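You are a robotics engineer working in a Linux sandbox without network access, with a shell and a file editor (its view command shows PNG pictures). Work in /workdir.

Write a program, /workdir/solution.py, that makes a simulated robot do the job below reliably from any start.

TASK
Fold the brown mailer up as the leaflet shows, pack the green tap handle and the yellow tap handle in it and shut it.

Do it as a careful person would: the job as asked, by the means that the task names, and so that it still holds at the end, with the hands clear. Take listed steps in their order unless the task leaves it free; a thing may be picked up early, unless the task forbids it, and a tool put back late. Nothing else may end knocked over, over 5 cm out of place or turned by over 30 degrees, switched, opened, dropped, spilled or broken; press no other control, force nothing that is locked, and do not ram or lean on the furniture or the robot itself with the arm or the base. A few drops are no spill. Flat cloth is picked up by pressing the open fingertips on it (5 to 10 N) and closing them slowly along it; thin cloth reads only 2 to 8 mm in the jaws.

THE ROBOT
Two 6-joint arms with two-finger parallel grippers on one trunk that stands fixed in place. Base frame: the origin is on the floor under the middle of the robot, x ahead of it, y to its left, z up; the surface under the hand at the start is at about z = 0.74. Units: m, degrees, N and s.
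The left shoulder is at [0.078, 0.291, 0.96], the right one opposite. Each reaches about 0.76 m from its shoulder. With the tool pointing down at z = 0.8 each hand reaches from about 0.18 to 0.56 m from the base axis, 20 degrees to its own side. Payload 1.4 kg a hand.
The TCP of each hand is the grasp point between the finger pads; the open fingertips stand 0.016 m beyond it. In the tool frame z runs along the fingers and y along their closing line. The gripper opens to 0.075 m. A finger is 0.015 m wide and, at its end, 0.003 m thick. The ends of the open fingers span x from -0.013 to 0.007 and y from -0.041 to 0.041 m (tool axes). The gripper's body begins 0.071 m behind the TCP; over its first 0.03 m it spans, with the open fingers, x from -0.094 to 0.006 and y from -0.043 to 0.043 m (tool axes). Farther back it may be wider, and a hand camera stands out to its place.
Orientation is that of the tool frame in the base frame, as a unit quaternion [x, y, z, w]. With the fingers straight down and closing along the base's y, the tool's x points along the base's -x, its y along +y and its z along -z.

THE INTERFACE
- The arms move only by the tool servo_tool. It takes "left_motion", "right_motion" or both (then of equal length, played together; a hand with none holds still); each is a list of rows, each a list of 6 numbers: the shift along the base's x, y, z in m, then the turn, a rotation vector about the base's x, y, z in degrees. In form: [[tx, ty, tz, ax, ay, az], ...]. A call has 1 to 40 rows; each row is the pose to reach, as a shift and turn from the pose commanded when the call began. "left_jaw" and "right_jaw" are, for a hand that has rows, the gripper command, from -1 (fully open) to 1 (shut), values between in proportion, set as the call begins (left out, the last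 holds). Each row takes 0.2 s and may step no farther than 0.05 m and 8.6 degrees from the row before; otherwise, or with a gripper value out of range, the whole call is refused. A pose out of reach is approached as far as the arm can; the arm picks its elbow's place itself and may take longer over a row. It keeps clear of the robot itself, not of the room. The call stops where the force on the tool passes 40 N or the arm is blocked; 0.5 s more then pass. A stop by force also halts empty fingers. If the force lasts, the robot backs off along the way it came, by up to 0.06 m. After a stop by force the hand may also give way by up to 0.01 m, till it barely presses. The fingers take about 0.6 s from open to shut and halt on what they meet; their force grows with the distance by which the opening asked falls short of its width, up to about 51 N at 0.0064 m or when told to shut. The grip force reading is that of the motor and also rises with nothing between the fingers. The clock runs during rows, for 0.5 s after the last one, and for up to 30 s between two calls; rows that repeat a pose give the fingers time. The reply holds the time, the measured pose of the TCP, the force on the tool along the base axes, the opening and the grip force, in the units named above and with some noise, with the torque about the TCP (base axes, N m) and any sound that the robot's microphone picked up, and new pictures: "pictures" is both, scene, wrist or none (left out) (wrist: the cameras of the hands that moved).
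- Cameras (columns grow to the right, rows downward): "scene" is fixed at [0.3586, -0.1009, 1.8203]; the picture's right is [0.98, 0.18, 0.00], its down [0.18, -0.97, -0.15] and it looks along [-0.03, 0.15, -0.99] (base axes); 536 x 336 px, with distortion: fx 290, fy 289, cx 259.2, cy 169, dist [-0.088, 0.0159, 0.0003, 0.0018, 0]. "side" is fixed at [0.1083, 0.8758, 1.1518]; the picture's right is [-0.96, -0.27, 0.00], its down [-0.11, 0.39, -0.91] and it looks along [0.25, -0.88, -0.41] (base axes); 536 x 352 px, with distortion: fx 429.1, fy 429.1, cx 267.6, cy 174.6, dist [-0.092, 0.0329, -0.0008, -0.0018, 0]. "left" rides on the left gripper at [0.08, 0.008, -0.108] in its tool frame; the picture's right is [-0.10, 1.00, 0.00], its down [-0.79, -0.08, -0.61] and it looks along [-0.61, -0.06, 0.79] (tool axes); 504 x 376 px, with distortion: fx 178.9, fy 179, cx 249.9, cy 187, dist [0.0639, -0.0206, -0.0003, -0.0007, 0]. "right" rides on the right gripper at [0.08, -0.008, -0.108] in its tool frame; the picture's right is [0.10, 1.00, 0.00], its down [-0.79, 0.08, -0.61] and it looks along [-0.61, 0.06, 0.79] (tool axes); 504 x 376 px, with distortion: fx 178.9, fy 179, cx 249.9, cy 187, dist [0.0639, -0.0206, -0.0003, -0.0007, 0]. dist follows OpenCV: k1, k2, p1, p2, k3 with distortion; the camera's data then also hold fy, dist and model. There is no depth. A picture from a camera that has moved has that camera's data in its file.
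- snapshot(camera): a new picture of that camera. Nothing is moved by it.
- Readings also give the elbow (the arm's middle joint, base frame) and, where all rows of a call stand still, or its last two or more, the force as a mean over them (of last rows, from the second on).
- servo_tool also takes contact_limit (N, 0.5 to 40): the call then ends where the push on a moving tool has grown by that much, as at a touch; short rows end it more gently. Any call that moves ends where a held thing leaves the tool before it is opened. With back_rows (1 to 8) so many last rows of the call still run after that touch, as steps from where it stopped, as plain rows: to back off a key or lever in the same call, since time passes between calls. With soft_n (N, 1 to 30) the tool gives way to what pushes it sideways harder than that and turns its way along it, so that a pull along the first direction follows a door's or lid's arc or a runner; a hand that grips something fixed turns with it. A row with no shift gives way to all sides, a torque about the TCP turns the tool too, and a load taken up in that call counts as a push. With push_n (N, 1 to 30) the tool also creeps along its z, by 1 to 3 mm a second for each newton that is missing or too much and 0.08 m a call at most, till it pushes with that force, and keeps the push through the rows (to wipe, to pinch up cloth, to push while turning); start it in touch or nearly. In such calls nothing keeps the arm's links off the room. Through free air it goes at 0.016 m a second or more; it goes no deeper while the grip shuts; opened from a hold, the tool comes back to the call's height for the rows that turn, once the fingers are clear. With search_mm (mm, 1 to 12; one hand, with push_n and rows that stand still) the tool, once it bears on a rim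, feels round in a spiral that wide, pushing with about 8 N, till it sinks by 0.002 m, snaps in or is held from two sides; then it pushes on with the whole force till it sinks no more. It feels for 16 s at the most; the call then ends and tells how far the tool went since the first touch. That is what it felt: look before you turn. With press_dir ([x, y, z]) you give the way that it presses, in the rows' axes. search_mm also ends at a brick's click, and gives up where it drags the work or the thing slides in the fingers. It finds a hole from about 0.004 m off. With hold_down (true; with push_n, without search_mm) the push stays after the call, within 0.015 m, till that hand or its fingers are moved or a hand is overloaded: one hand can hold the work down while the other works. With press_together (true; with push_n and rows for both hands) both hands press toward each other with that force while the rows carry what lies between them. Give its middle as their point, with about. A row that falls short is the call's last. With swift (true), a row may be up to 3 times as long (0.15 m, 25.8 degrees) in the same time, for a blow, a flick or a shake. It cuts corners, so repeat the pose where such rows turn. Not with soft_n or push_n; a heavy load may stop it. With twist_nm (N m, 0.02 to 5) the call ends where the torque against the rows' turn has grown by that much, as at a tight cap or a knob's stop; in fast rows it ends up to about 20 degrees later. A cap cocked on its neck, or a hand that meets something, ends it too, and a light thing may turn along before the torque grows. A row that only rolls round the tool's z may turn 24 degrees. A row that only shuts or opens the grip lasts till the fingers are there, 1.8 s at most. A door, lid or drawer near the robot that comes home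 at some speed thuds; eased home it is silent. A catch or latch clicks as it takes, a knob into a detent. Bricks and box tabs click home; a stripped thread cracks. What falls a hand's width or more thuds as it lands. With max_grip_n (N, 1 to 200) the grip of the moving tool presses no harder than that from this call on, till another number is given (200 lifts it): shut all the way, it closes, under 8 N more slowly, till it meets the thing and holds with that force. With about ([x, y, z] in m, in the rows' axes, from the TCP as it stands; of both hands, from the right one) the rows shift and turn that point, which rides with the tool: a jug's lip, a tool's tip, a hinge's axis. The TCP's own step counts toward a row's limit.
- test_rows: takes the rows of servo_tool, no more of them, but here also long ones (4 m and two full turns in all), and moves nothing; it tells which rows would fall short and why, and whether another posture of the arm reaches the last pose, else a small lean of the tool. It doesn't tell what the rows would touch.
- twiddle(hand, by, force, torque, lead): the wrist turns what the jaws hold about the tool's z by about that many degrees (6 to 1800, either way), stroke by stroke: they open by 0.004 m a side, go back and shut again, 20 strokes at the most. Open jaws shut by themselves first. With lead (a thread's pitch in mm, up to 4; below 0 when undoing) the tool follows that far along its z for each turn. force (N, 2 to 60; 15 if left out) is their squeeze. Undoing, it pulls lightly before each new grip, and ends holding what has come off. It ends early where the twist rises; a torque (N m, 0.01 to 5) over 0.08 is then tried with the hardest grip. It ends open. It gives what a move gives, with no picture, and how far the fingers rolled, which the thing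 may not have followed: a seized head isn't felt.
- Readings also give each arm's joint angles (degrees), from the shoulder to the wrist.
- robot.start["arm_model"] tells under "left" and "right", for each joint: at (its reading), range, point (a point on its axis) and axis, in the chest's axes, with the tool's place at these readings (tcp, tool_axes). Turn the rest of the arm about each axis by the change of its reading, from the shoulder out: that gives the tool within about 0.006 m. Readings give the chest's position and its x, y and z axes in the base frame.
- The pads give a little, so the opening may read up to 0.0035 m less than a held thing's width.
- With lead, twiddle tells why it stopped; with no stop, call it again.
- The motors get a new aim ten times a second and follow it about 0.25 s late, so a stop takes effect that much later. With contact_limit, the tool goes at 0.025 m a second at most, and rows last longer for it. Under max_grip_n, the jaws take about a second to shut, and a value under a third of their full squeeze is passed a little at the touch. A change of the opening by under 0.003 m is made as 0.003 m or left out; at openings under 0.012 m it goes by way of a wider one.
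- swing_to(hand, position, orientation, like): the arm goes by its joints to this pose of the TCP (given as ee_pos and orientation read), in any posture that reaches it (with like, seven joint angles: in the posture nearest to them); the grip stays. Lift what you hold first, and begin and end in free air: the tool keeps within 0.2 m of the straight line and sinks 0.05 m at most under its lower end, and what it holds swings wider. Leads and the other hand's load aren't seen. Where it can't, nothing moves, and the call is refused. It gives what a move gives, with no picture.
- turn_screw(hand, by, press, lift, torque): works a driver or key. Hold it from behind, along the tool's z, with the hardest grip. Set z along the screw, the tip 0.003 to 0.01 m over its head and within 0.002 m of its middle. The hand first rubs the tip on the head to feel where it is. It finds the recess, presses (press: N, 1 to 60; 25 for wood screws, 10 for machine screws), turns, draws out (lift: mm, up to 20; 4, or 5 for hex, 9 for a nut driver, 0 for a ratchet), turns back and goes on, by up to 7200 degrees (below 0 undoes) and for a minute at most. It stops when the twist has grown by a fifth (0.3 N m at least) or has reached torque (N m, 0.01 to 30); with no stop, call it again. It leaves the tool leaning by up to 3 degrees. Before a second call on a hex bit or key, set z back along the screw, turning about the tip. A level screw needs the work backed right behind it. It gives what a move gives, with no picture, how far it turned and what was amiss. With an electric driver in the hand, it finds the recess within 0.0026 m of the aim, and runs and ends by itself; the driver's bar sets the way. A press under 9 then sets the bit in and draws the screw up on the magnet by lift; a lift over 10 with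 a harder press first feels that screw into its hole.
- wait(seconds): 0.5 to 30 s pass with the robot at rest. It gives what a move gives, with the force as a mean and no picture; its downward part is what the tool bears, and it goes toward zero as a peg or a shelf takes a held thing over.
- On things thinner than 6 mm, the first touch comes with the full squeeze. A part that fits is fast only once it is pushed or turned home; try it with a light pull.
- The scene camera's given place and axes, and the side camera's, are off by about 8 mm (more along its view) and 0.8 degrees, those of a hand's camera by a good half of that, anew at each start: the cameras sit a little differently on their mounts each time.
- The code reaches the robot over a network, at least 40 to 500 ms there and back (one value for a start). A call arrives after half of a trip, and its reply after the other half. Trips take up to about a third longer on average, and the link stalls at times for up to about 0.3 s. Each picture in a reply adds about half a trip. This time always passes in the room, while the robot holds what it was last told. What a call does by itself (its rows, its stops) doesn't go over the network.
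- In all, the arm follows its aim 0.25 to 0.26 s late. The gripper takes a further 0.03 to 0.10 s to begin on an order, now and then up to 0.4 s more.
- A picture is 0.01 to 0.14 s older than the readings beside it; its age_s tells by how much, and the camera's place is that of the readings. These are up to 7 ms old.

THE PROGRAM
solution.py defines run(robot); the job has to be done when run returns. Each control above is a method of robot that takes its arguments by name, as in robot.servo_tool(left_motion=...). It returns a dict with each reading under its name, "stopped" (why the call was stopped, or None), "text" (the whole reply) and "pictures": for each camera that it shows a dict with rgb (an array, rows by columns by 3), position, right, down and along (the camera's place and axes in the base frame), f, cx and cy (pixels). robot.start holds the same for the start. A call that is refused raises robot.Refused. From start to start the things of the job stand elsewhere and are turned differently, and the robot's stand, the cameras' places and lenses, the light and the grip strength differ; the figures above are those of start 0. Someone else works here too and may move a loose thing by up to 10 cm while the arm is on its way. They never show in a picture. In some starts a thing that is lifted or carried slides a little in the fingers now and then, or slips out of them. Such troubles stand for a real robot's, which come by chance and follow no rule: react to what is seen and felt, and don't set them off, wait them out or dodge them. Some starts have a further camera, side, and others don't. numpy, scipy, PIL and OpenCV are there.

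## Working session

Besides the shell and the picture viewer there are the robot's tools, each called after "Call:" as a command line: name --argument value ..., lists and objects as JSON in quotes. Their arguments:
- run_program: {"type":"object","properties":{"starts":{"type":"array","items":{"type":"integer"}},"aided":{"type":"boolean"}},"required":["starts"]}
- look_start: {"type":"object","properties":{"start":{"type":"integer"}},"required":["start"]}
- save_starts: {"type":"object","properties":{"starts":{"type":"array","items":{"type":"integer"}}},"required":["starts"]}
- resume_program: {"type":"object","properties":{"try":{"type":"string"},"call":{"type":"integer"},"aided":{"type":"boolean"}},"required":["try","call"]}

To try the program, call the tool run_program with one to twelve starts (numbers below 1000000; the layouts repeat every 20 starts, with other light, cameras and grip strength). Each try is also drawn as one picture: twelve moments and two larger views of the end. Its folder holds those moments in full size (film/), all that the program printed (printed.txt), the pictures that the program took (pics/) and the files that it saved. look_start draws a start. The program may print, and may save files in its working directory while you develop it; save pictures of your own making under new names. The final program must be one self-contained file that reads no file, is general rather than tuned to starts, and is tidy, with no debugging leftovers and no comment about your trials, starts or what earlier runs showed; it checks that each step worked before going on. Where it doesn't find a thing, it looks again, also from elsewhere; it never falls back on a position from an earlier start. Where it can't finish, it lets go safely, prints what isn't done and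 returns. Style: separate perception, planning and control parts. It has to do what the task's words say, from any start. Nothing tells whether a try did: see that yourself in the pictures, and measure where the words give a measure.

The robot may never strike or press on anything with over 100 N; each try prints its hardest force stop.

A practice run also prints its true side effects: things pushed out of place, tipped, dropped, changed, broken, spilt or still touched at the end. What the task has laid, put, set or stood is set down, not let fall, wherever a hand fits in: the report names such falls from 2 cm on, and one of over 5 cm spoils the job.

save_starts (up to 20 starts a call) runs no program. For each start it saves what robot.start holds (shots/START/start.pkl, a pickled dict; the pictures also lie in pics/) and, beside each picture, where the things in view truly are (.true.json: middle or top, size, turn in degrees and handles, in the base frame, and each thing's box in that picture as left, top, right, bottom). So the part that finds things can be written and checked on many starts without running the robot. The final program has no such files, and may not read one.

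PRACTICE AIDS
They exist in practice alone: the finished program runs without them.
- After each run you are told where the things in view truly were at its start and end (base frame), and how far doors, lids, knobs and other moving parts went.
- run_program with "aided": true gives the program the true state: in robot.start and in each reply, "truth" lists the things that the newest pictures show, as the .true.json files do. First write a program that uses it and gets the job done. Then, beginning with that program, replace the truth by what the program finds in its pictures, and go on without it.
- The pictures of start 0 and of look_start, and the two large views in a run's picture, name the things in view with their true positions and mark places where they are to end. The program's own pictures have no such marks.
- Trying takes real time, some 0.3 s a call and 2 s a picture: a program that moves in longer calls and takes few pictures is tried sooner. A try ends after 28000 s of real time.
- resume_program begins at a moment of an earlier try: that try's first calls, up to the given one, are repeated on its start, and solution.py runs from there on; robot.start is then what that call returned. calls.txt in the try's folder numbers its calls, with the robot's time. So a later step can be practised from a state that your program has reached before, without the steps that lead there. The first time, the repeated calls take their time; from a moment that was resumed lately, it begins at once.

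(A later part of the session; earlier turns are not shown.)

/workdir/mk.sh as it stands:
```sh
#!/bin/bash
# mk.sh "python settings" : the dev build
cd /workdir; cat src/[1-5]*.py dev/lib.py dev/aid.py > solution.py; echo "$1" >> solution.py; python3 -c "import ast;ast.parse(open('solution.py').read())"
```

```bash
cd /workdir; cat src/58_job.py
```

```text
class Job(Bench):
    """The steps of the job."""

    def find_things(self):
        self.rig.move({hand: [aside(hand)] for hand in HANDS}, jaws=dict.fromkeys(HANDS, JAW_SPAN), free=True)
        self.leaflet = None
        self.place = self.search("the mailer", HANDS, lambda view: find_blank(view, (400, 0, 0), (260, 300, 180)), 0.2)

        def leaflet(view):
            view.hide([carry(self.place, points) for points in PANEL_POINTS.values()], 2)
            return find_leaflet(view)

        self.leaflet = self.search("the leaflet", HANDS, leaflet, 0.4)
        for colour in HANDLES:
            place, fit = find_handle(self.look("scene"), colour)
            if fit > 0.25:
                self.handles[colour] = place

    def calibrate(self):
        """Measures the errors of the arms and the cameras by looking at the flat blank."""
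        before = self.place
        middle = planar(np.clip(self.place[0, 3], 320, 380), np.clip(self.place[1, 3], -60, 60), 0)
        views = {hand: [] for hand in HANDS}
        for hand in HANDS:
            for look in CALIBRATION_LOOKS:
                with suppress(Unreachable):
                    self.travel(hand, middle @ MIRROR[hand] @ look @ MIRROR[hand])
                    views[hand].append(self.rig.look(hand))
            self.step_aside(hand)
        scene = self.rig.look("scene")
        after = find_blank(scene, place_of(before), (120, 120, 30))[0]
        if apart(before, after) > 20:
            raise Trouble("the mailer has been moved")
        offsets, mounts, self.place = calibrate_arms(self.rig.arms, views, self.place)
        for hand, arm in self.rig.arms.items():
            arm.chain, arm.mount = arm.chain.corrected(offsets[hand]), mounts[hand]
        self.rig.scene = calibrate_fixed(scene, self.place)
        self.calibrated_at = self.place
        correction = self.place @ inverse(after)
        self.leaflet = correction @ self.leaflet
        self.handles = {colour: correction @ place for colour, place in self.handles.items()}

    def take_bearings(self):
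        self.find_things()
        self.calibrate()

    # ---- the handles ----

    def plan_carry(self, colour, goals):
        """A grasp, and the places by which the handle goes from where it lies to the end of one of the goals."""
        hand, place = HANDLES[colour], self.handles[colour]
        router = self.router(hand, JAW_SPAN, carry(self.leaflet, LEAFLET_POINTS))
        for grasp in handle_grasps():
            for way in sorted((way for goal in goals for way in carrying(place, goal)), key=turning):
                tools = [shifted(place @ grasp, HOVER), place @ grasp] + [stop @ grasp for stop in way]
                if router.allows(self.rig.arms[hand].q, tools + [shifted(tools[-1], HOVER)]):
                    return grasp, way
        return None, None

    def pick(self, colour, goals):
        """Takes hold of a handle, after a last look at it from just above."""
        hand = HANDLES[colour]
        for _ in range(8):
            self.locate(colour)
            grasp, way = self.plan_carry(colour, goals)
            if grasp is None:
                if not self.poke(hand, fetching(hand, self.handles[colour]), 7 * UP, 0 * UP):
                    raise Trouble(f"the {colour} handle is out of reach")
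                continue
            tool = self.handles[colour] @ grasp
            if row_count(self.rig.arms[hand].target, shifted(tool, HOVER), 20, 10) == 1:
                break
            self.travel(hand, shifted(tool, HOVER), JAW_SPAN)
        else:
            raise Trouble(f"the {hand} hand does not get over the {colour} handle")
        self.rig.move({hand: [shifted(tool, 28 * UP)]}, jaws={hand: JAW_SPAN}, free=True)
        self.rig.settle(hand)
        self.rig.move({hand: [tool]}, speed=8)
        self.pinch(hand, f"the {colour} handle", HANDLE_WIDTH - 7, HANDLE_WIDTH + 5)
        return grasp, way

    def regauge(self, colour, grasp):
        """The grasp as the hand's camera shows it: a handle may slide in the fingers."""
        hand = HANDLES[colour]
        held = self.rig.arms[hand].pose @ inverse(grasp)
        view, lying = self.rig.look(hand), planar(*place_of(held))
        view.pose = lying @ inverse(held) @ view.pose
        place, fit = find_handle(view, colour, lying[:3, 3], 90)
        slid = place_of(inverse(lying) @ place)
        return shifted(grasp, (-slid[0], 0, 0)) if fit > 0.33 and abs(slid[2]) < 20 else grasp

    def move_handle(self, colour, goals, release):
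        """Carries a handle low over the table, sets it down and lets go by opening the fingers so wide."""
        hand = HANDLES[colour]
        grasp, way = self.pick(colour, goals)
        self.laden.add(hand)
        for stops, speed in ((way[:1], 8), (way[1:12], 20), (way[12:-1], 20), (way[-2:-1], 8)):
            self.rig.move({hand: [stop @ grasp for stop in stops]}, speed=speed)
            if self.rig.arms[hand].opening < HANDLE_WIDTH / 2:
                raise Trouble(f"the {colour} handle has slipped out of the fingers")
            self.handles[colour] = planar(*place_of(stops[-1]))
            grasp = self.regauge(colour, grasp)
        self.rig.settle(hand)
        self.rig.move({hand: [way[-1] @ grasp]}, speed=8)
        self.rig.grip(hand, release)
        self.laden.remove(hand)
        self.rig.move({hand: [shifted(way[-1] @ grasp, way[-1][:3, :3] @ HOVER)]}, speed=12)
        self.locate(colour)

    def parked(self, colour):
        return colour in self.handles and np.all(
            np.abs(carry(self.handles[colour], HANDLE_POINTS)[:, :2] - berths(HANDLES[colour])[0][-1][:2, 3]) < (110, 45))

    def packed(self, colour):
        return np.all(np.abs(carry(inverse(self.place) @ self.handles[colour], HANDLE_POINTS)[:, :2]) < (64, 100))

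    def park_handles(self):
        """Lays the handles beside the room that the folding needs."""
        for colour, hand in HANDLES.items():
            if not self.parked(colour):
                self.move_handle(colour, berths(hand), JAW_SPAN)
                self.step_aside(hand)
            if not self.parked(colour):
                raise Trouble(f"the {colour} handle is not where it was to be laid")

    def pack_handles(self):
        for colour, hand in HANDLES.items():
            self.survey(hand)
            self.locate(colour)
            if not self.packed(colour):
                self.step_aside(*HANDS)
                self.move_handle(colour, packings(hand, self.place), HANDLE_WIDTH + 7)
                self.survey(hand)
            if not self.packed(colour):
                raise Trouble(f"the {colour} handle is not in the box")

    # ---- moving the mailer ----

    def room_to_leaflet(self):
        """The least x of the leaflet's foot straight ahead of the robot."""
        foot = carry(self.leaflet, LEAFLET_POINTS[LEAFLET_POINTS[:, 2] == 0])
        return foot[np.argsort(np.abs(foot[:, 1]))[:20], 0].min()

    def slide(self, goal, leeway):
        """Slides the mailer to a place straight ahead of the robot, to within so many tolerances."""
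        flat = self.folds["back"] < 10
        for _ in range(8):
            if not flat:
                goal[1, 3] = self.place[1, 3]
            error = np.abs((place_of(goal) - place_of(self.place)) / SLIDING_TOLERANCES).max()
            if error < leeway:
                return
            leeway += 0.25 * (error < 2)
            paths = sliding(self.place, goal, flat)
            for hand, path in paths.items():
                self.travel(hand, shifted(path[0].pose, 70 * UP), 0)
            self.rig.move({hand: [shifted(path[0].pose, 8 * UP)] for hand, path in paths.items()}, free=True)
            self.rig.settle(*HANDS)
            self.rig.move({hand: [path[0].pose, *path[:2]] for hand, path in paths.items()}, speed=4)
            self.rig.follow({hand: path[2:-1] + [Step(path[-2].pose, path[0].push)] * 4 for hand, path in paths.items()},
                            speed=15, most=3, rows=3, gain=(0.8, 0.8, 0))
            self.rig.move({hand: [path[-1], path[-1].pose, shifted(path[-1].pose, 70 * UP)]
                           for hand, path in paths.items()}, speed=12)
            self.place = goal.copy()
            self.look_out("left")
            self.survey("right")
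        raise Trouble("the mailer does not follow the fingertips")

    def blank_goal(self):
        """The blank is to lie short of the leaflet and clear of the trunk, with all that is pressed down on the table."""
        room, pressed = self.room_to_leaflet(), 102 if self.folds["back"] < 45 else 56
        return planar(np.clip(room - BLANK_END - 14, 312, max(338, room - TABLE_DEPTH + pressed)), 0, -2.5)

    def square_blank(self, leeway=1.0):
        self.slide(self.blank_goal(), leeway)

    def nudge_blank(self):
        """Pushes the flat blank toward its goal with one fingertip, which turns it too."""
        edge = self.room_to_leaflet() - TABLE_DEPTH
        things = cKDTree(np.vstack([carry(self.leaflet, LEAFLET_POINTS)]
                                   + [carry(place, HANDLE_POINTS) for place in self.handles.values()]))

        def room(place):
            points = carry(place, BLANK_POINTS)
            return np.array([things.query(points, distance_upper_bound=99)[0].min() - 32, points[:, 0].min() - edge + 45])

        least = np.minimum(room(self.place), 0)
        for points, end in nudges(self.place, self.blank_goal(), lambda place: np.all(room(place) >= least)):
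            if points[:, 0].min() > edge + 20 and any(self.poke(hand, points, 0 * UP, -2.5 * UP) for hand in
                                                      sorted(HANDS, key=lambda hand: -SIDE[hand] * points[:, 1].mean())):
                self.place = self.search("the mailer", HANDS, lambda view: find_blank(view, place_of(end), (96, 96, 42)), 0.2)
                return
        raise Trouble("no fingertip can push the mailer toward its place")

    def lay_blank_out(self):
        """Brings the blank before the robot, lid away. A calibration holds best near where the blank lay for it."""
        for count in range(24):
            if apart(self.place, self.blank_goal()) < (130 if count else 200):
                break
            self.nudge_blank()
        else:
            raise Trouble("the mailer does not come round")
        if apart(self.calibrated_at, self.place) > 200:
            self.calibrate()
        self.square_blank()

    def box_goal(self):
        """With its lid raised, the mailer has room farther from the robot."""
        return planar(min(self.room_to_leaflet() - 168, 426), 0, 0)

    def lead_box(self, hand, place):
        """Slides the box by its near wall."""
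        self.hold_wall(hand, "near wall")
        grip = WALL_GRIPS["near wall"][0]
        self.go(hand, [self.local(hand)])
        self.place = place
        self.follow(hand, [shifted(grip, UP)] * 3, speed=8, most=3)
        self.go(hand, [Step(grip, -10 * UP)])

    def bring_back(self):
        """Returns a box that has drifted to where both arms can work at it."""
        if apart(self.place, self.box_goal()) > 55:
            hand = "left" if self.place[1, 3] > 0 else "right"
            self.step_aside(OTHER[hand])
            self.survey(hand)
            self.lead_box(hand, self.box_goal())
            self.look_out(hand)
            self.survey(OTHER[hand])

    # ---- folding ----

    def flick(self, hand, flap, force):
        """Bends a flat flap up by pushing on its edge with a fingertip, so that it stays a little raised."""
        def nail():
            return carry(self.local(hand, measured=True), (5, FLICK_OPENING / 2, TIP_Z)) - [0, flap.edge, 0]

        self.approach(hand, flap.nail(20, 40), FLICK_OPENING)
        self.go(hand, [flap.nail(8, 12)], free=True)
        self.rig.settle(hand)
        self.go(hand, [flap.nail(8, -2), flap.nail(8, -2, (0, 0, -2))], speed=3)
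        bite, arc = flap.flick(nail()[2], force)
        self.go(hand, bite, speed=3)
        self.go(hand, arc, speed=3)
        _, beyond, z = nail()
        self.go(hand, [flap.nail(beyond + 3, z + 2), flap.nail(10, z + 8)], speed=8)

    def scoop(self, hand, flap, what):
        """Gets the lower finger under a raised flap and pinches it."""
        far, near, level, under = flap.scooping(*flap.rim(hand, self.folds))
        self.approach(hand, far, flap.opening)
        self.go(hand, [near], speed=15, free=True)
        self.rig.settle(hand)
        self.go(hand, [level], speed=4, free=True)
        self.rig.settle(hand)
        self.go(hand, [under, flap.grasp], speed=4)
        self.pinch(hand, what)

    def crease_walls(self):
        """Swings the blank up by a wing, first at the front wall's crease and then at the back wall's."""
        worker, holder = "right", "left"
        self.square_blank(leeway=3.2)
        self.hold(holder, "lid")
        self.survey(worker)
        if self.folds["right wing"] < 10:
            self.flick(worker, WING, 12)
            self.survey(worker, {"right wing": 22})
            self.require("right wing", 8)
        self.scoop(worker, WING, "a wing")
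        self.survey(holder, {"right wing": 40})
        if self.folds["front"] < 12:
            self.hold(holder, "front wall")
            grasp = self.local(worker)
            self.go(worker, swinging(grasp, FRONT_X, range(5, 71, 5), 1.5) + swinging(grasp, FRONT_X, range(65, 29, -5)),
                    speed=12)
            self.let_go(holder)
            self.go(worker, swinging(grasp, FRONT_X, range(25, -1, -5)), speed=12)
            self.survey(holder, {"front": 28})
            self.require("front", 12)
        self.hold(holder, "floor's front")
        self.survey()
        grasp = self.local(worker)
        self.go(worker, swinging(grasp, BACK_X, range(5, 71, 5), 2.2) + swinging(grasp, BACK_X, range(65, 31, -5)),
                speed=8)
        self.rig.grip(worker, 40)
        self.withdraw(worker, back=55)
        self.survey(worker, {"back": 27, "lid": 0, "right wing": 27})
        self.require("back", 12)

    def raise_back_wall(self):
        """Bends the back wall far over, so that it springs back to upright. The holder bends the lid away."""
        worker, holder = "right", "left"
        self.square_blank(leeway=3.2)
        self.hold(holder, "floor's front")
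        under, up, down, over, back = back_wall_moves(np.clip(self.folds["back"] + 0.65 * self.folds["lid"] - 2, 18, 30))
        self.approach(worker, under[0], 0)
        self.go(worker, under, speed=15)
        self.go(worker, up, speed=12)
        self.go(worker, down, speed=8)
        self.follow(worker, over)
        (out, _, spin), point, _, _ = HOLDS["floor's front"]
        for lean in (2, -12):
            self.go(holder, [touching((out, lean, spin), point, force=14)], spin=3)
        self.go(worker, back, speed=6)
        self.withdraw(worker, (15, 10, 0), (22, 80, 10), speed=10)
        self.look_out(holder)
        self.survey(worker, {"back": 78, "lid": -40})
< truncated lines 307-317 >
...   self.follow(worker, over)
        self.go(worker, back, speed=8)
        self.withdraw(worker, (0, 10, 50))
        self.look_out(holder)
        self.survey(worker, {"front": 78})
        self.require("front", 62)

    def fold_ears(self, wall):
        for worker in ("right", "left"):
            ear = f"{worker} {wall} ear"
            if self.folds[ear] < 70:
                self.look_out(worker)
                self.hold(OTHER[worker], "floor's side")
                self.survey(worker)
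                behind, fold, back = ear_moves(wall, self.folds[wall])
                self.approach(worker, shifted(behind.pose, (0, 35, 10)), 0)
                self.rig.settle(worker)
                self.go(worker, [behind], speed=12, free=True)
                self.follow(worker, fold, speed=6, most=2, rows=3)
                self.go(worker, back, speed=8)
                self.withdraw(worker, (0, 50, 25))
                self.survey(worker, {ear: 87, wall: self.folds[wall] - 3})
                self.require(ear, 70)

    def fold_back_ears(self):
        self.square_blank(leeway=3.2)
        self.fold_ears("back")

    def fold_front_ears(self):
        self.slide(self.box_goal(), leeway=3.2)
        self.fold_ears("front")

    def raise_side(self, hand, force):
        """Bends a side's outer wall up, so that it stays half raised. The force is that on the flap's edge."""
        top, outer = f"{hand} top", f"{hand} outer"
        if SIDE_FLAP.rim(hand, self.folds)[1] < 12:
            self.flick(hand, SIDE_FLAP, force)
            self.survey(hand, {top: 25, f"{hand} inner": 2})
            self.require(top, 8)
        self.scoop(hand, SIDE_FLAP, "a side wall")
        self.go(hand, SIDE_FLAP.raising(), speed=10)
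        self.rig.grip(hand, 40)
        self.withdraw(hand, (0, 50, 0), back=45)
        self.survey(hand, {outer: 36, top: 27})
        self.require(outer, 25)

    def press_ears(self, hand):
        """Presses on the ears on the hand's side and draws them together, until the front and back walls stand
        just short of upright: only then does a side wall fit between them and over the ears."""
        walls = np.array([self.folds["front"], self.folds["back"]])
        opening, above = on_ears(*walls, clear=60)
        self.approach(hand, above, opening)
        self.go(hand, [on_ears(*walls, clear=12)[1]], free=True)
        self.rig.settle(hand)
        self.go(hand, [on_ears(*walls, 2)[1], on_ears(*walls, 10)[1]], speed=3)
        self.holds[hand] = "ears"
        aims = np.linspace(walls, (89, 89), 5)[1:]
        for _ in range(5):
            for aim in aims:
                opening, step = on_ears(*aim, 15)
                self.go(hand, [step], opening, speed=3, spin=3)
            self.survey(None, {"front": 87, "back": 87})
            short = 88.3 - np.array([self.folds["front"], self.folds["back"]])
            if np.abs(short).max() < 2:
                break
            aims = [np.clip(aim + np.clip(0.55 * short + 0.45 * short.mean(), -6, 6), 76, 101)]
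        self.require("front", 85, 91.3)
        self.require("back", 85, 91.3)

    def stand_side_up(self, hand):
        behind = SIDE_FLAP.behind(35, clear=6)
        self.approach(hand, shifted(behind.pose, (0, 50, 10)), 0)
        self.rig.settle(hand)
        self.go(hand, [behind] + [SIDE_FLAP.behind(angle, 2) for angle in range(44, 93, 8)]
                + [SIDE_FLAP.behind(87, 1, height=59)], speed=8)

    def fold_top(self, hand, keys):
        """Presses the top of a side wall over. A fingertip that comes too low slides off, and is set higher."""
        (wide, touch), (wider, press) = keys[:2]
        self.stand_side_up(hand)
        for higher in (0, 6, 12):
            self.go(hand, [raised(touch, higher)], wide, speed=6)
            self.follow(hand, [raised(touch, higher)] * 3, most=4, rows=1, gain=(0.8, 0, 0.8))
            self.go(hand, [raised(press, higher)], wider, speed=6)
            _, inward, sunk = carry(self.local(hand), TIP) - carry(self.local(hand, measured=True), TIP)
            if sunk - inward < 11:
                for number, (opening, step) in enumerate(keys[2:], 1):
                    self.go(hand, [raised(step, higher / number)], opening, speed=6)
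                return
            self.go(hand, [shifted(touch.pose, (0, 10, -8)), shifted(touch.pose, (0, 8, higher + 6))], wide, speed=6)
        raise Trouble(f"the top of the {hand} wall does not fold")

    def refold_top(self, hand, keys):
        """Once the inner wall is bent, it is no lever any more: the fingertips press on the top itself."""
        steps = SIDE_FLAP.rocking()
        self.approach(hand, shifted(steps[0].pose, (0, 40, 10)), 0)
        self.rig.settle(hand)
        self.go(hand, steps[:5], speed=6)
        self.follow(hand, [steps[4]] * 3, most=3, rows=1, gain=(0.8, 0, 0.8))
        for step in steps[5:]:
            self.go(hand, [step], speed=5)
        self.withdraw(hand, (0, 0, 25), (0, 90, 25))
        self.stand_side_up(hand)
        self.go(hand, [keys[0][1]], keys[0][0], speed=6)

    def roll_side(self, hand):
        """Pushes the outer wall up, rolls the inner wall over the ears until its tab catches."""
        clicks, keys = self.rig.clicks, list(SIDE_FLAP.rolling())
        fold = self.refold_top if hand in self.bent else self.fold_top
        self.bent.add(hand)
        fold(hand, keys[:4])
        self.folds.update({f"{hand} top": 48, f"{hand} inner": 45})
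        for number, (opening, step) in enumerate(keys[4:]):
            self.go(hand, [step], opening, speed=6)
            if number and np.abs(self.rig.arms[hand].miss[1:] / (12, 20)).max() > 1:
                raise Trouble(f"the {hand} wall does not roll over")
        self.drag_tab_home(hand, clicks)
        self.folds.update({name: BOX[name] for name in BOX if name.startswith(hand)})

    def drag_tab_home(self, hand, clicks):
        """Squeezes a rolled wall and slides the fingers down it, harder each time, until its tab clicks."""
        arm = self.rig.arms[hand]
        for squeeze, force in ((6, 15), (6, 16), (8, 19), (9, 22)):
            self.go(hand, [SIDE_FLAP.astride(10, 28)], 0, speed=6, max_grip_n=200)
            self.pinch(hand, "the rolled wall", 6, 40)
            if arm.opening < 10:
                tool = self.local(hand, measured=True)
                self.go(hand, [tool, Step(tool, -force * UP)])
                self.rig.grip(hand, 0, max_grip_n=squeeze)
                self.go(hand, [Step(tool, -force * UP)])
                self.go(hand, [self.local(hand, measured=True)])
            self.rig.grip(hand, arm.opening + 5, max_grip_n=200)
            if self.rig.clicks > clicks:
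                self.go(hand, [SIDE_FLAP.astride(14, 28)], speed=8)
                self.holds[hand] = "side wall"
                return
        raise Trouble(f"the tab of the {hand} wall does not click home")

    def stands_rolled(self, hand):
        """With no hand on it, a side wall stays upright only if its tab has caught."""
        return self.folds[f"{hand} outer"] > 84 and self.folds[f"{hand} top"] + self.folds[f"{hand} inner"] > 130

    def seat_side(self, hand):
        """Presses on the top of a wall whose tab has caught, which drives it all the way home."""
        self.locked |= {name for name in BOX if name.startswith((hand, *(("front", "back") if hand == "right" else ())))}
        self.folds.update({name: BOX[name] for name in self.locked})
        self.survey(hand)
        self.hold(hand, "side's top")
        self.let_go(hand)

    def roll_first_side(self):
        worker, holder = "left", "right"
        if not self.stands_rolled(worker):
            self.bring_back()
            if self.folds["left outer"] < 25:
                self.hold(holder, "floor's side")
                self.raise_side(worker, 8)
            self.look_out(worker)
            self.survey(holder)
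            self.press_ears(holder)
            self.roll_side(worker)
            self.look_out(holder)
        self.seat_side(worker)

    def roll_second_side(self):
        worker, holder = "right", "left"
        if not self.stands_rolled(worker):
            self.survey(holder)
            self.bring_back()
            self.hold_wall(holder, "side wall")
            self.survey(worker)
            if self.folds["right outer"] < 25:
                self.raise_side(worker, 11)
            self.roll_side(worker)
            self.look_out(holder)
        self.seat_side(worker)

    # ---- shutting ----

    def fold_tuck(self):
        worker, holder = "left", "right"
        self.look_out(worker)
        self.survey(holder)
        self.lead_box(holder, lid_work(holder))
        self.survey(worker)
        hook, grasp, fold = tuck_moves(self.folds["lid"])
        self.approach(worker, shifted(hook[0], (-5, 55, 15)), 50)
        self.rig.settle(worker)
        self.go(worker, hook, speed=10)
        self.go(worker, [grasp], 0, speed=10)
        self.pinch(worker, "the tuck flap")
        self.go(worker, fold, speed=10)
        self.rig.grip(worker, 40)
        self.withdraw(worker, back=60)
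        self.survey(worker, {"lid": -14, "tuck": 52})
        self.require("tuck", 35)

    def fold_wing(self, hand):
        """Pushes a wing round and squeezes it flat on the lid, so that it springs back to a right angle."""
        lid = self.folds["lid"]
        self.approach(hand, drawn_back(behind_wing(lid, 0, clear=14).pose, 38), WING_OPENING)
        self.rig.settle(hand)
        self.go(hand, [behind_wing(lid, 0, clear=14), behind_wing(lid, 0)], speed=10)
        arm, harder = self.rig.arms[hand], 0.0
        for angle in range(10, 146, 9):
            self.go(hand, [wing_push(lid, angle, harder, 0.8)], speed=5)
            harder = np.clip(harder + 0.15 * arm.miss @ unit(arm.push), -0.7, 2.0)
        for opening, depth in ((34, 8), (18, 4), (0, 3)):
            self.go(hand, [round_wing(depth)], opening, speed=6)
        self.pinch(hand, "a folded wing", 4.0, 9.0)
        self.go(hand, [behind_wing(0, 140)], WING_OPENING, speed=8)
        self.go(hand, [behind_wing(0, angle, clear=3) for angle in range(130, 69, -10)], speed=10)
        self.withdraw(hand, back=40)
        self.survey(hand, {f"{hand} wing": 97, "lid": -1})
        self.require(f"{hand} wing", 86)

    def fold_wings(self):
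        for worker in HANDS:
            holder = OTHER[worker]
            if self.folds[f"{worker} wing"] < 86:
                if holder not in self.holds:
                    self.survey(worker)
                    self.lead_box(holder, lid_work(holder))
                    self.survey()
                self.fold_wing(worker)

    def back_box(self, hand):
        """Sets the fingertips against the back wall."""
        self.approach(hand, shifted(backstop(clear=16).pose, (0, 60, 10)), 0)
        self.go(hand, [backstop(clear=12)], speed=15)
        self.rig.settle(hand)
        self.go(hand, [backstop(clear=-5)], speed=4)
        self.holds[hand] = "back wall"
        self.survey()

    def lead_tuck_in(self, worker, holder):
        """Brings the lid half down, bends the tuck flap until it will pass behind the front wall, and leads it in."""
        stop, rest = self.local(holder), (self.folds["lid"], self.folds["tuck"])
        self.approach(worker, on_flap(*rest, clear=28), 60)
        self.go(worker, [on_flap(*rest, clear=10)], speed=12, free=True, max_grip_n=9)
        self.rig.settle(worker)
        self.follow(worker, [on_flap(*key) for key in between([(*rest, 0.3), (43, rest[1] + 17, 1.2)], 6)],
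                    speed=6, most=2, rows=3)
        self.survey(None, {"lid": 43, "tuck": 63})
        self.require("lid", 32, 58)
        for key in CLASP_KEYS:
            opening, step = clasping(*key)
            paths = {worker: [self.world(worker, step)],
                     holder: [self.world(holder, Step(stop, (-max(step.push[0] - 1, 0), 0, 0)))]}
            self.rig.move(paths, speed=5, jaws={worker: opening})
            self.rig.follow({hand: path * 2 for hand, path in paths.items()}, most=3, rows=1)
        self.follow(worker, [clasping(angle, *key[1:])[1] for angle in (49, 51, 53, 55, 57, 59, 61, 63, 64, 64)], most=4)
        self.survey(None, {"lid": 64, "tuck": 110})
        self.require("lid", 60)
        self.rig.move({worker: [Step(self.rig.arms[worker].target, -3 * UP)], holder: [self.world(holder, stop)]})

    def shut_lid(self):
        """One hand backs the box while the other leads the tuck flap in and presses the lid down."""
        worker, holder = "right", "left"
        if self.folds["lid"] < 10:
            self.fold_wings()
            self.lead_box(holder, planar(362, 0, 0))
            self.let_go(holder)
            self.survey(worker)
        if self.folds["lid"] < 60:
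            self.back_box(holder)
            self.lead_tuck_in(worker, holder)
        else:
            self.approach(worker, shifted(on_lid(self.folds["lid"], -12, 0, 60).pose, 30 * UP), 60)
        for key in PRESS_KEYS:
            if key[0] > min(self.folds["lid"] - 4, 90):
                self.go(worker, [on_lid(*key)], key[3], speed=4)
        self.withdraw(worker, (0, 0, 80), speed=8)
        self.rig.grip(worker, JAW_SPAN, max_grip_n=200)
        self.let_go(holder)
        self.survey(worker, {"lid": 90, "tuck": 88})
        self.require("lid", 84)
        self.require("tuck", 75)
        self.step_aside(*HANDS)


STEPS = [("find the things and calibrate the arms", Job.take_bearings),
         ("lay the handles aside", Job.park_handles), ("square the blank up", Job.lay_blank_out),
         ("crease the front and back walls", Job.crease_walls), ("raise the back wall", Job.raise_back_wall),
         ("fold its ears in", Job.fold_back_ears), ("raise the front wall", Job.raise_front_wall),
         ("fold its ears in", Job.fold_front_ears),
         ("roll the left wall in", Job.roll_first_side), ("roll the right wall in", Job.roll_second_side),
         ("pack the handles", Job.pack_handles), ("fold the tuck flap", Job.fold_tuck),
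         ("fold the wings", Job.fold_wings), ("shut the lid", Job.shut_lid)]

TRIES = 6


def persist(job, what, step):
    """Does a step. After a mishap the hands let go, and it is taken up again from what the pictures show."""
    mishaps = (Trouble, job.rig.robot.Refused, ValueError)
    for attempt in range(1, TRIES + 1):
        try:
            if attempt > 1 and job.calibrated_at is not None:
                job.take_stock()
            step(job)
            return True
        except mishaps as trouble:
            print(f"Try {attempt} to {what}: {trouble}.")
            with suppress(*mishaps):
                job.release()
    return False


def run(robot):
    job = Job(Rig(robot))
    for number, (what, step) in enumerate(STEPS):
        if not persist(job, what, step):
            print("Not done: " + "; ".join(what for what, _ in STEPS[number:]) + ".")
            return
    print("The mailer is folded, packed and shut.")
```

```bash
cd /workdir; cat src/55_bench.py; cat dev/aid.py
```

```text
class Bench:
    """The hands at the table: what is known of the things on it, and moves in the mailer's frame."""

    def __init__(self, rig):
        self.rig = rig
        self.place = self.leaflet = self.calibrated_at = None
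        self.folds = {name: 0.0 for name in PANELS if name != "floor"}
        self.locked, self.bent = set(), set()
        self.handles = {}
        self.holds = {}
        self.laden = set()

    def world(self, hand, step):
        step, frame = as_step(step), self.place @ MIRROR[hand]
        return Step(frame @ step.pose @ MIRROR[hand], frame[:3, :3] @ step.push)

    def local(self, hand, measured=False):
        """Where a hand is meant to be, or is, in the frame of its moves."""
        arm = self.rig.arms[hand]
        return MIRROR[hand] @ inverse(self.place) @ (arm.pose if measured else arm.target) @ MIRROR[hand]

    def go(self, hand, path, opening=None, **options):
        self.rig.move({hand: [self.world(hand, step) for step in path]},
                      jaws=None if opening is None else {hand: opening}, **options)

    def follow(self, hand, path, **options):
        self.rig.follow({hand: [self.world(hand, step) for step in path]}, **options)

    def withdraw(self, hand, *shifts, back=0.0, speed=15.0):
        """Stops pushing, draws the tool back along its fingers and then shifts it."""
        tool = self.local(hand)
        self.go(hand, [tool, drawn_back(tool, back)] + [shifted(drawn_back(tool, back), s) for s in shifts], speed=speed)

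    def obstacles(self):
        things = [(self.place, mailer_points(self.folds)), (self.leaflet, LEAFLET_POINTS), (np.eye(4), [UP])]
        things += [(place, HANDLE_POINTS) for place in self.handles.values()]
        return np.vstack([carry(place, points) for place, points in things if place is not None])

    def router(self, hand, opening, things):
        arm = self.rig.arms[hand]
        return Router(arm.chain, SIDE[hand], max(arm.opening, opening), things,
                      np.vstack(self.rig.arms[OTHER[hand]].parts))

    def travel(self, hand, tool, opening=None):
        """Takes a hand through free air to a pose in the base frame."""
        self.let_go(hand)
        self.rig.anchor(hand)
        arm = self.rig.arms[hand]
        if opening in (None, JAW_SPAN) and arm.opening > 70 and row_count(arm.target, tool, 10, 3) == 1:
            return
        path = self.router(hand, opening or 0.0, self.obstacles()).plan(arm.goal, tool)
        self.rig.move({hand: path}, speed=40, spin=8, jaws=None if opening is None else {hand: opening}, free=True)

    def approach(self, hand, step, opening=None):
        self.travel(hand, self.world(hand, step).pose, opening)

    def step_aside(self, *hands):
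        for hand in hands:
            self.travel(hand, aside(hand), JAW_SPAN)

    def look(self, camera):
        """A picture, with the arms and the leaflet left out of account."""
        view = self.rig.look(camera)
        if self.leaflet is not None:
            view.hide([carry(self.leaflet, LEAFLET_POINTS)], 6)
        return view

    def search(self, what, hands, finder, least):
        """What a finder makes out with this least fit, in pictures from more and more places."""
        place, fit = finder(self.look("scene"))
        for hand in hands:
            for viewpoint in searching(hand):
                if fit < least:
                    self.travel(hand, viewpoint, JAW_SPAN)
                    place, fit = finder(self.look(hand))
        if fit < least:
            raise Trouble(f"{what} is nowhere to be seen")
        return place

    def locate(self, colour):
        """Finds a handle, first with its own hand's camera near where it was and then anywhere."""
        hand, fit = HANDLES[colour], 0.0
        if colour in self.handles:
            place, fit = find_handle(self.look(hand), colour, self.handles[colour][:3, 3])
        if fit < 0.33:
            place = self.search(f"the {colour} handle", [hand], lambda view: find_handle(view, colour), 0.33)
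        self.handles[colour] = place

    def look_out(self, hand):
        self.travel(hand, lookout(hand, self.place), JAW_SPAN)

    def measure(self, views, doubtful):
        place, folds, fit = track(views, self.place, self.folds, doubtful, self.locked)
        if fit < 50:
            raise Trouble("the pictures do not show the mailer as it should be")
        self.place, self.folds = place, folds

    def survey(self, looker=None, expected=None):
        """Measures the mailer's place and folds anew. A free hand may go to where it sees it well."""
        self.folds.update(expected or {})
        if looker:
            self.look_out(looker)
        self.measure([self.rig.look(camera) for camera in ("scene", *HANDS)], list(expected or {}))

    def take_stock(self):
        """Measures the mailer with all of its folds in doubt."""
        self.look_out("left")
        self.survey("right", self.folds)

    def poke(self, hand, points, lift, push):
        """Feels for the table with shut fingers and goes along points on it, so much higher or with such a push.
        Tells whether the arm reaches them."""
        arm = self.rig.arms[hand]
        self.step_aside(OTHER[hand])
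        router = Router(arm.chain, SIDE[hand], 0, carry(self.leaflet, LEAFLET_POINTS), UP[None])
        tools = next((way for way in poking(hand, points) if router.allows(
            arm.q, [shifted(way[0], 50 * UP)] + [shifted(tool, 5 * UP) for tool in way], 18)), None)
        if tools is None:
            return False
        self.travel(hand, shifted(tools[0], 50 * UP), 0)
        self.rig.settle(hand)
        for height in range(24, -37, -4):
            self.rig.move({hand: [shifted(tools[0], height * UP)]}, speed=8)
            if arm.miss[2] < -7:
                break
        tools = [shifted(tool, (height - arm.miss[2]) * UP + lift) for tool in tools]
        self.rig.follow({hand: [Step(tool, push) for tool in tools]}, speed=10, most=2, rows=3, gain=(0.8, 0.8, 0))
        self.rig.move({hand: [tools[-1], shifted(tools[-1], 50 * UP)]}, speed=12)
        self.step_aside(hand)
        return True

    def hold(self, hand, spot):
        """Presses the mailer on the table with a hand's fingertips."""
        if self.holds.get(hand) == spot:
            return
        lean, point, force, opening = HOLDS[spot]
        self.approach(hand, touching(lean, point, clear=70), opening)
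        self.go(hand, [touching(lean, point, clear=9)], free=True)
        self.rig.settle(hand)
        self.go(hand, [touching(lean, point), touching(lean, point, force=force)], speed=3)
        self.holds[hand] = spot

    def hold_wall(self, hand, wall):
        """Pinches a wall of the box and presses it on the table."""
        if self.holds.get(hand) == wall:
            return
        grip, thickest = WALL_GRIPS[wall]
        self.approach(hand, shifted(grip, (-15, 0, 50)), 36)
        self.go(hand, [shifted(grip, 26 * UP)], free=True)
        self.rig.settle(hand)
        self.go(hand, [grip], speed=10)
        self.pinch(hand, f"the {wall}", 1.0, thickest)
        self.go(hand, [Step(grip, -10 * UP)])
        self.holds[hand] = wall

    def let_go(self, hand):
        spot = self.holds.pop(hand, None)
        if spot in WALL_GRIPS:
            self.go(hand, [self.local(hand)])
            self.rig.grip(hand, 30)
            self.withdraw(hand, (0, 0, 26), (-18, 0, 60))
        elif spot == "back wall":
            self.withdraw(hand, (15, 10, 0), (15, 70, 20))
        elif spot == "lid":
            self.withdraw(hand, back=80)
        elif spot:
            self.withdraw(hand, (0, 0, 65))

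    def pinch(self, hand, what, thinnest=1.0, thickest=4.5):
        self.rig.grip(hand, 0)
        if not thinnest < self.rig.arms[hand].opening < thickest:
            raise Trouble(f"the {hand} fingers did not get hold of {what}")

    def require(self, fold, low, high=180.0):
        if not low < self.folds[fold] < high:
            raise Trouble(f"the crease of the {fold} stands at {self.folds[fold]:.0f} degrees")

    def release(self):
        """Gets both hands off whatever they are at."""
        for hand in sorted(HANDS, key=self.holds.__contains__):
            arm = self.rig.arms[hand]
            if hand in self.holds:
                self.let_go(hand)
            elif arm.pose[2, 3] < TABLE_Z + 190:
                self.rig.move({hand: [arm.pose]})
                if hand in self.laden and arm.opening > HANDLE_WIDTH / 2:
                    self.rig.move({hand: [shifted(arm.pose, (TABLE_Z + 5 - carry(arm.pose, TIP)[2]) * UP)]}, speed=8)
                self.laden.discard(hand)
                self.rig.grip(hand, arm.opening + 20 * (arm.opening > 1), max_grip_n=200)
                self.rig.move({hand: [drawn_back(arm.target, 60)]}, speed=10)
            self.rig.anchor(hand)
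        self.step_aside(*HANDS)


class Spy:
    """keeps the newest pictures and truth"""
    def __init__(s,robot): s.r=robot;s.start=robot.start;s.Refused=robot.Refused;s.pics={};s.T={};s.calls=0;s.t=0
    def __getattr__(s,n):
        def f(**k):
            r=getattr(s.r,n)(**k);s.calls+=1;s.t=r.get('time_s',s.t)
            if n=='snapshot':
                c=k['camera'];p=dict(r['pictures'][c]);p['rgb']=cv2.imencode('.png',np.asarray(p['rgb'],np.uint8))[1];s.pics[c]=p;s.T.update(truth(r))
            if n!='snapshot' and 'click' in r['text']: print('  CLICK',s.calls,[l[:90] for l in r['text'].split('\n') if 'click' in l])
            if n=='snapshot': pass
            elif r.get('stopped'): print('  STOP',r['stopped'][:100])
            elif 'out of reach' in r['text']: print('  REACH',[l for l in r['text'].split('\n') if 'reach' in l])
            return r
        return f
def short(folds,was=None):
    return ' '.join(f"{AB[k]}={a:.0f}" for k,a in folds.items() if abs(a-(was or {}).get(k,0))>(1.6 if was else .6))
def caller():
    fs=[f.name for f in traceback.extract_stack() if hasattr(Job,f.name) and f.name not in('survey','measure','look','go','follow','__init__','peek')]
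    return fs[-1] if fs else '?'
class Traced(Rig):
    def move(s,paths,*a,**k):
        Rig.move(s,paths,*a,**k)
        if not k.get('free') and 'job' in NOW: NOW['job'].peek(list(paths)[0])
NOW={}
class Aided(Job):
    C=np.eye(4);n=0;last={}
    def log(s,kind,**d):
        spy=s.rig.robot;s.n+=1
        pickle.dump(dict(kind=kind,by=caller(),job=plain(s),pics=dict(spy.pics),T=dict(spy.T),**d),open('log%03d.pkl'%s.n,'wb'));spy.pics={};spy.T={}
    def calibrate(s):
        spy=s.rig.robot;look=s.rig.look;V=[]
        def keep(c): v=look(c);V.append((c,spy.pics[c],v.joints,v.opening));return v
        s.rig.look=keep;before=plain(s.place)
        try: Job.calibrate(s)
        finally: del s.rig.look;s.log('cal',views=V,before=before)
        s.rig.look('scene')
        if 'brown mailer' in spy.T:
            t=true_place(spy.T);s.C=s.place@inverse(t);print('cal: place off',place_of(s.place)-place_of(t),'leaflet',place_of(s.leaflet))
    def measure(s,views,changed):
        spy=s.rig.robot;T=dict(spy.T);s.log('survey',changed=changed);F=true_folds(T);was=s.place;t0=time.process_time()
        place,folds,fit=track(views,s.place,s.folds,changed,s.locked)
        e=place_of(place)-place_of(s.C@true_place(T)) if 'brown mailer' in T else np.full(3,np.nan)
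        bad=' '.join(f"{AB[k]}~{folds[k]:.0f}/{a:.0f}" for k,a in F.items() if abs(folds[k]-a)>3.5)
        print(f"{s.n} {caller()} c{spy.calls} {place_of(place).round(1).tolist()} d{(place_of(place)-place_of(was)).round().astype(int).tolist()} e{e.round(1).tolist()} fit{fit:.0f}",short(F,s.last),'|',bad);s.last={**s.last,**F}
        if fit<50: raise Trouble("the pictures do not show the mailer as it should be")
        s.place,s.folds=place,folds
    def regauge(s,c,grasp):
        g=Job.regauge(s,c,grasp);T=s.rig.robot.T.get(c+' tap handle');a=s.rig.arms[HANDLES[c]]
        if T: print('  regauge',c,round(g[0,3],1),'true',(inverse(s.C@planar(T['centre'][0]*1000,T['centre'][1]*1000,T['yaw']))@a.pose)[:2,3].round(1),'o',round(a.opening,1))
        return g
    def peek(s,hand,force=False):
        if caller() not in TRACE and not force: return
        spy=s.rig.robot;spy.T={}
        for c in PEEK or (hand,): spy.snapshot(camera=c)
        F=true_folds(spy.T);P=place_of(inverse(s.place)@s.C@true_place(spy.T)).round() if 'brown mailer' in spy.T else np.zeros(3)
        I=lambda v:','.join(str(int(round(x))) for x in v);a=s.rig.arms[hand]
        print(f'  c{spy.calls}',hand[0],I(carry(s.local(hand,True),TIP)),'m'+I(a.miss),'p'+I(a.push),f'o{a.opening:.0f}','box'+I(P) if np.abs(P).max()>0 else '',short(F,s.last));s.last={**s.last,**F}
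    def locate(s,c):
        Job.locate(s,c);T=s.rig.robot.T.get(c+' tap handle');s.log('handle',colour=c)
        if T: print(f'{s.n} {c}',place_of(s.handles[c]).round().tolist(),'off',wrap(place_of(s.handles[c])-place_of(s.C@planar(T['centre'][0]*1000,T['centre'][1]*1000,T['yaw']))).round(1).tolist())
    def nudge_blank(s):
        Job.nudge_blank(s);T=s.rig.robot.T
        print('  nudged',place_of(s.place).round(),place_of(s.C@true_place(T)).round() if 'brown mailer' in T else '')
    def poke(s,hand,points,*a):
        r=Job.poke(s,hand,points,*a)
        if r: print('  poked',hand,points[0].round(),points[-1].round())
        return r
    def pinch(s,hand,what,*a):
        try: Job.pinch(s,hand,what,*a)
        finally: print('  pinch',what,round(s.rig.arms[hand].opening,1))
    def release(s):
        e=sys.exc_info()[1];print('  at',[f'{f.name}:{f.lineno}' for f in traceback.extract_tb(e.__traceback__)][1:]) if e else 0
        spy=s.rig.robot;spy.T={}
        for c in ('scene',*HANDS): spy.snapshot(camera=c)
        print('  state',short(true_folds(spy.T)));s.log('fail');Job.release(s)
import sys,builtins
def print(*a):
    line=' '.join(map(str,a));open('log.txt','a').write(line+'\n')
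    if line.startswith(('Try','END','TROUBLE','CRASH')): builtins.print(line[:110])
TRACE=();PEEK=HANDS;GOES=HANDS;RESUME=None;FRESH=0;BENT=();UNTIL=99
def run(robot):
    spy=Spy(robot);first=0
    if RESUME:
        d=pickle.load(open('/workdir/runs/%s/step%02d.pkl'%RESUME,'rb'));job=unplain(d['job']);job.rig.robot=spy;first=RESUME[1];spy.calls=d['calls']
    if RESUME: job.__dict__.setdefault('bent',set(BENT))
    if RESUME and FRESH:
        job.holds={};job.rig.reply=robot.start;spy.calls=FRESH;NOW['job']=job
        for h,a in job.rig.arms.items(): a.read(robot.start);a.give_in();a.lags=np.array([FRICTION_LAG]*2)+.1;job.rig.adrift.add(h);job.rig.anchor(h)
        job.folds.update({h+" "+k:v for h in BENT for k,v in (("top",48),("inner",45))});job.take_stock()
    if RESUME: pass
    else: job=Aided(Traced(spy))
    NOW["job"]=job
    for k,(what,step) in list(enumerate(STEPS))[first:UNTIL]:
        if k>first:
            job.rig.call('wait',seconds=0.5);pickle.dump(dict(job=plain(job),calls=spy.calls),open('step%02d.pkl'%k,'wb'))
        print(f'== {k} {what} call {spy.calls} t {spy.t:.0f}')
        try:
            if not persist(job,what,getattr(Aided,step.__name__)): print('TROUBLE',k,what);return
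        except Exception as e:
            print('CRASH',k,repr(e));print(traceback.format_exc());return
    print('END t',spy.t)
```

```bash
cd /workdir; cat src/50_control.py; cat src/[1-5]*.py > dev/pure_112.py; ./mk.sh "UNTIL=99;TRIES=4;TRACE=();PEEK=()"
```

```text
# ======================================================================================
# Control
# ======================================================================================

FRICTION_LAG = np.array([0.48, 0.5, 0.6, 0.85, 0.85, 0.85])
LAG_PER_TORQUE = np.array([0.1, 0.125, 0.09, 0.25, 1.2, 0.0]) / 1000
UNBORNE_WEIGHT = 0.03
JOINT_STIFFNESS = np.array([70.0, 70.0, 70.0, 20.0, 20.0, 10.0]) * 1000
ROW_SHIFT, ROW_TURN, MOST_ROWS = 48.0, 8.3, 40


def read_pose(reply, hand):
    x, y, z, w = unit(reply[f"{hand}_orientation"])
    v = np.array([x, y, z])
    matrix = (w * w - v @ v) * np.eye(3) + 2 * np.outer(v, v) + 2 * w * np.cross(np.eye(3), v)
    return pose(matrix, np.array(reply[f"{hand}_ee_pos"]) * 1000)


class Arm:
    """One arm: its readings, its errors as far as they are known, and what it was last told."""

    def __init__(self, name, start):
        self.name = name
        chest = pose(np.array(start["chest axes"]).T, np.array(start["chest position"]) * 1000)
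        self.chain = self.nominal = Chain(start["arm_model"][name], chest)
        self.mount = self.given_mount = inverse(read_pose(start, name)) @ camera_pose(start["pictures"][name])
        self.lags = np.array([FRICTION_LAG, FRICTION_LAG])
        self.read(start)
        self.give_in()

    def read(self, reply):
        coarse = np.array(reply[f"{self.name}_joint angles"])[JOINTS]
        fine = self.nominal.solve(read_pose(reply, self.name), coarse)
        self.q = coarse if fine is None or np.abs(fine - coarse).max() > 1 else fine
        self.opening = reply[f"{self.name}_gripper_width"] * 1000
        self.force = np.array(reply[f"{self.name}_wrist_force"])

    def give_in(self):
        """The robot has taken the measured pose as its command."""
        self.aim, self.goal, self.push = self.q.copy(), self.q.copy(), np.zeros(3)

    @property
    def pose(self):
        return self.chain.forward(self.q)

    @property
    def target(self):
        return self.chain.forward(self.goal)

    @property
    def parts(self):
        return arm_parts(self.chain, self.q, self.opening)

    @property
    def miss(self):
        """From where the fingertips are to where they are meant to be."""
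        return carry(self.target, TIP) - carry(self.pose, TIP)

    def trace(self, steps):
        """Joint readings that put the true tool at each step's pose."""
        goals = [self.goal]
        for step in steps:
            goals.append(self.chain.reach(step.pose, goals[-1], LEEWAY))
            if goals[-1] is None:
                raise Unreachable(f"the {self.name} arm cannot reach a pose that it needs")
        return np.array(goals[1:])

    def bend(self, q, push):
        """How far the soft joints must be commanded beyond their place to push with this force,
        and by how much more their friction then makes them trail."""
        torque, weight = self.chain.jacobian(q, TIP)[1][:3].T @ push, self.chain.weight(q)
        return (np.degrees((torque - UNBORNE_WEIGHT * weight) / JOINT_STIFFNESS),
                LAG_PER_TORQUE * np.abs(torque - weight))

    def push_for(self, shift):
        """The force with which the soft joints resist this shift of the fingertips."""
        jacobian = self.chain.jacobian(self.q, TIP)[1][:3]
        return np.linalg.solve(jacobian / JOINT_STIFFNESS @ jacobian.T, shift)

    def lead(self, goals, steps, linger):
        """Commands for the rows: ahead of the goal by the friction's lag while a joint moves."""
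        aims, bend = [], self.bend(self.goal, self.push)[0]
        was = self.goal if np.any(self.push) else self.q
        for goal, step in zip(goals, steps):
            before, (bend, lag) = bend, self.bend(goal, step.push)
            way = np.clip((goal - was) / 0.04 + np.clip((bend - before) / 0.1, -1, 1), -1, 1)
            aims.append(goal + bend + way * (lag + np.where(way > 0, *self.lags)))
            was = goal
        aims += [aims[-1]] * linger + [was + bend]
        limits = self.chain.limits
        return np.clip([self.kept_off(aim) for aim in aims], limits[:, 0] + 0.3, limits[:, 1] - 0.3), way

    def kept_off(self, aim):
        """The command, moved ahead if it lies in the space that the robot keeps free before its trunk."""
        short = 4.0 - trunk_gap(self.nominal, aim)
        moved = self.nominal.solve(shifted(self.nominal.forward(aim), (short, 0, 0)), aim) if short > 0 else None
        return aim if moved is None else moved

    def learn(self, way):
        """After a move through free air, what is left of each joint's error is a lag misjudged."""
        for j in np.flatnonzero(np.abs(way) == 1):
            row = 0 if way[j] > 0 else 1
            self.lags[row, j] += 0.5 * np.clip((self.goal[j] - self.q[j]) * way[j], -0.4, 0.4)
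        self.lags = np.clip(self.lags, 0, FRICTION_LAG + 0.9)


class Rig:
    """Both arms and the cameras."""

    def __init__(self, robot):
        self.robot = robot
        self.reply = robot.start
        self.clicks = 0
        self.adrift = set()
        self.scene = camera_pose(robot.start["pictures"]["scene"])
        self.casts = {camera: colour_cast(picture["rgb"]) for camera, picture in robot.start["pictures"].items()}
        self.arms = {hand: Arm(hand, robot.start) for hand in HANDS}

    def call(self, control, **arguments):
        self.reply = getattr(self.robot, control)(**arguments)
        self.clicks += "click" in self.reply["text"]
        for arm in self.arms.values():
            arm.read(self.reply)
        return self.reply

    def look(self, camera):
        """A new picture, with what the arms cover left out of account."""
        view = View(camera, self.robot.snapshot(camera=camera)["pictures"][camera], self.casts[camera])
        if camera in self.arms:
            arm = self.arms[camera]
            joints = arm.nominal.solve(view.given @ inverse(arm.given_mount), arm.q)
            view.joints = arm.q if joints is None else joints
            view.opening, view.pose = arm.opening, arm.chain.forward(view.joints) @ arm.mount
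        else:
            view.pose = self.scene
        view.hide([part for arm in self.arms.values() for part in arm.parts])
        return view

    def move(self, paths, speed=30.0, spin=6.0, jaws=None, linger=1, free=False, **options):
        """Takes the hands along their paths of steps together; speed and spin are for one row."""
        steps = {hand: subdivide(Step(self.arms[hand].target, self.arms[hand].push), path, speed, spin)
                 for hand, path in paths.items()}
        count = max(map(len, steps.values()))
        aims, goals, ways = {}, {}, {}
        for hand, own in steps.items():
            arm = self.arms[hand]
            goals[hand] = arm.trace(own)
            aims[hand], ways[hand] = arm.lead(goals[hand], own, linger + count - len(own))
        for hand, opening in (jaws or {}).items():
            options[f"{hand}_jaw"] = float(np.clip(1 - 2 * opening / JAW_SPAN, -1, 1))
        self.play(aims, options)
        for hand, own in steps.items():
            arm = self.arms[hand]
            arm.goal, arm.push = goals[hand][-1], own[-1].push
            if free:
                arm.learn(ways[hand])

    def paced(self, rows):
        """The rows, with more between them wherever one step would be too long."""
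        last, out = {hand: self.arms[hand].aim for hand in rows[0]}, []
        for row in rows:
            parts = max(row_count(*map(self.arms[hand].nominal.forward, (last[hand], row[hand])),
                                  ROW_SHIFT, ROW_TURN, (0, 0, 0)) for hand in row)
            out += [{hand: last[hand] + (row[hand] - last[hand]) * (k + 1) / parts for hand in row}
                    for k in range(parts)]
            last = row
        return out

    def play(self, aims, options):
        """Sends joint commands as rows. A stop because card has slid off the fingers is no trouble,
        but the robot then takes the places of both hands as their commands."""
        rows = [dict(zip(aims, row)) for row in zip(*aims.values())]
        while rows:
            rows = self.paced(rows)
            chunk, rows = rows[:MOST_ROWS], rows[MOST_ROWS:]
            for hand in chunk[0]:
                arm = self.arms[hand]
                origin = arm.nominal.forward(arm.aim)
                options[f"{hand}_motion"] = [
                    [*(t[:3, 3] - origin[:3, 3]) / 1000, *rotation_vector(t[:3, :3] @ origin[:3, :3].T)]
                    for t in (arm.nominal.forward(row[hand]) for row in chunk)]
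                arm.aim = chunk[-1][hand]
            before = {hand: arm.q for hand, arm in self.arms.items()}
            reply = self.call("servo_tool", **options)
            if "left the tool" in (reply["stopped"] or ""):
                held = {hand: arm.aim for hand, arm in self.arms.items()}
                rows = [{**held, **row} for row in chunk[int(re.search(r"row (\d+)", reply["stopped"])[1]) - 1:] + rows]
                for hand, arm in self.arms.items():
                    arm.aim = arm.q if hand in chunk[0] else before[hand]
                    self.adrift.add(hand)
            elif reply["stopped"] or "out of reach" in reply["text"]:
                for hand in HANDS if reply["stopped"] else chunk[0]:
                    self.arms[hand].give_in()
                    self.adrift.add(hand)
                raise Trouble(f"a move ended early: {reply['stopped'] or 'out of reach'}")

    def anchor(self, hand):
        """After a move that ended early, makes sure of a free hand's command by giving it anew."""
        if hand in self.adrift:
            arm = self.arms[hand]
            arm.give_in()
            self.call("swing_to", hand=hand, position=self.reply[f"{hand}_ee_pos"],
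                      orientation=self.reply[f"{hand}_orientation"], like=self.reply[f"{hand}_joint angles"])
            self.adrift.remove(hand)

    def follow(self, paths, speed=5.0, most=8.0, rows=2, gain=(0.8, 0.8, 0.8)):
        """Takes hands along paths against a load, pushing harder, up to a limit, wherever they fall behind."""
        steps = {hand: subdivide(Step(self.arms[hand].target, self.arms[hand].push), path, speed, 6.0)
                 for hand, path in paths.items()}
        extra = {hand: np.zeros(3) for hand in paths}
        for first in range(0, max(map(len, steps.values())), rows):
            self.move({hand: [Step(step.pose, step.push + extra[hand]) for step in own[first:first + rows]]
                       for hand, own in steps.items() if first < len(own)})
            for hand in paths:
                extra[hand] += gain * self.arms[hand].push_for(self.arms[hand].miss * np.sign(gain))
                extra[hand] *= min(1.0, most / (np.linalg.norm(extra[hand]) + 1e-9))

    def settle(self, *hands, within=0.7):
        """Nudges hands that are in free air until they are where they are meant to be."""
        for _ in range(3):
            off = [hand for hand in hands if np.linalg.norm(self.arms[hand].miss) > within]
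            if not off:
                return
            self.move({hand: [Step(self.arms[hand].target)] for hand in off}, linger=2, free=True)

    def grip(self, hand, opening, **options):
        """Opens or shuts the fingers while the arm holds still."""
        self.call("servo_tool", **{f"{hand}_motion": [[0.0] * 6] * 2,
                                   f"{hand}_jaw": float(np.clip(1 - 2 * opening / JAW_SPAN, -1, 1))}, **options)
```

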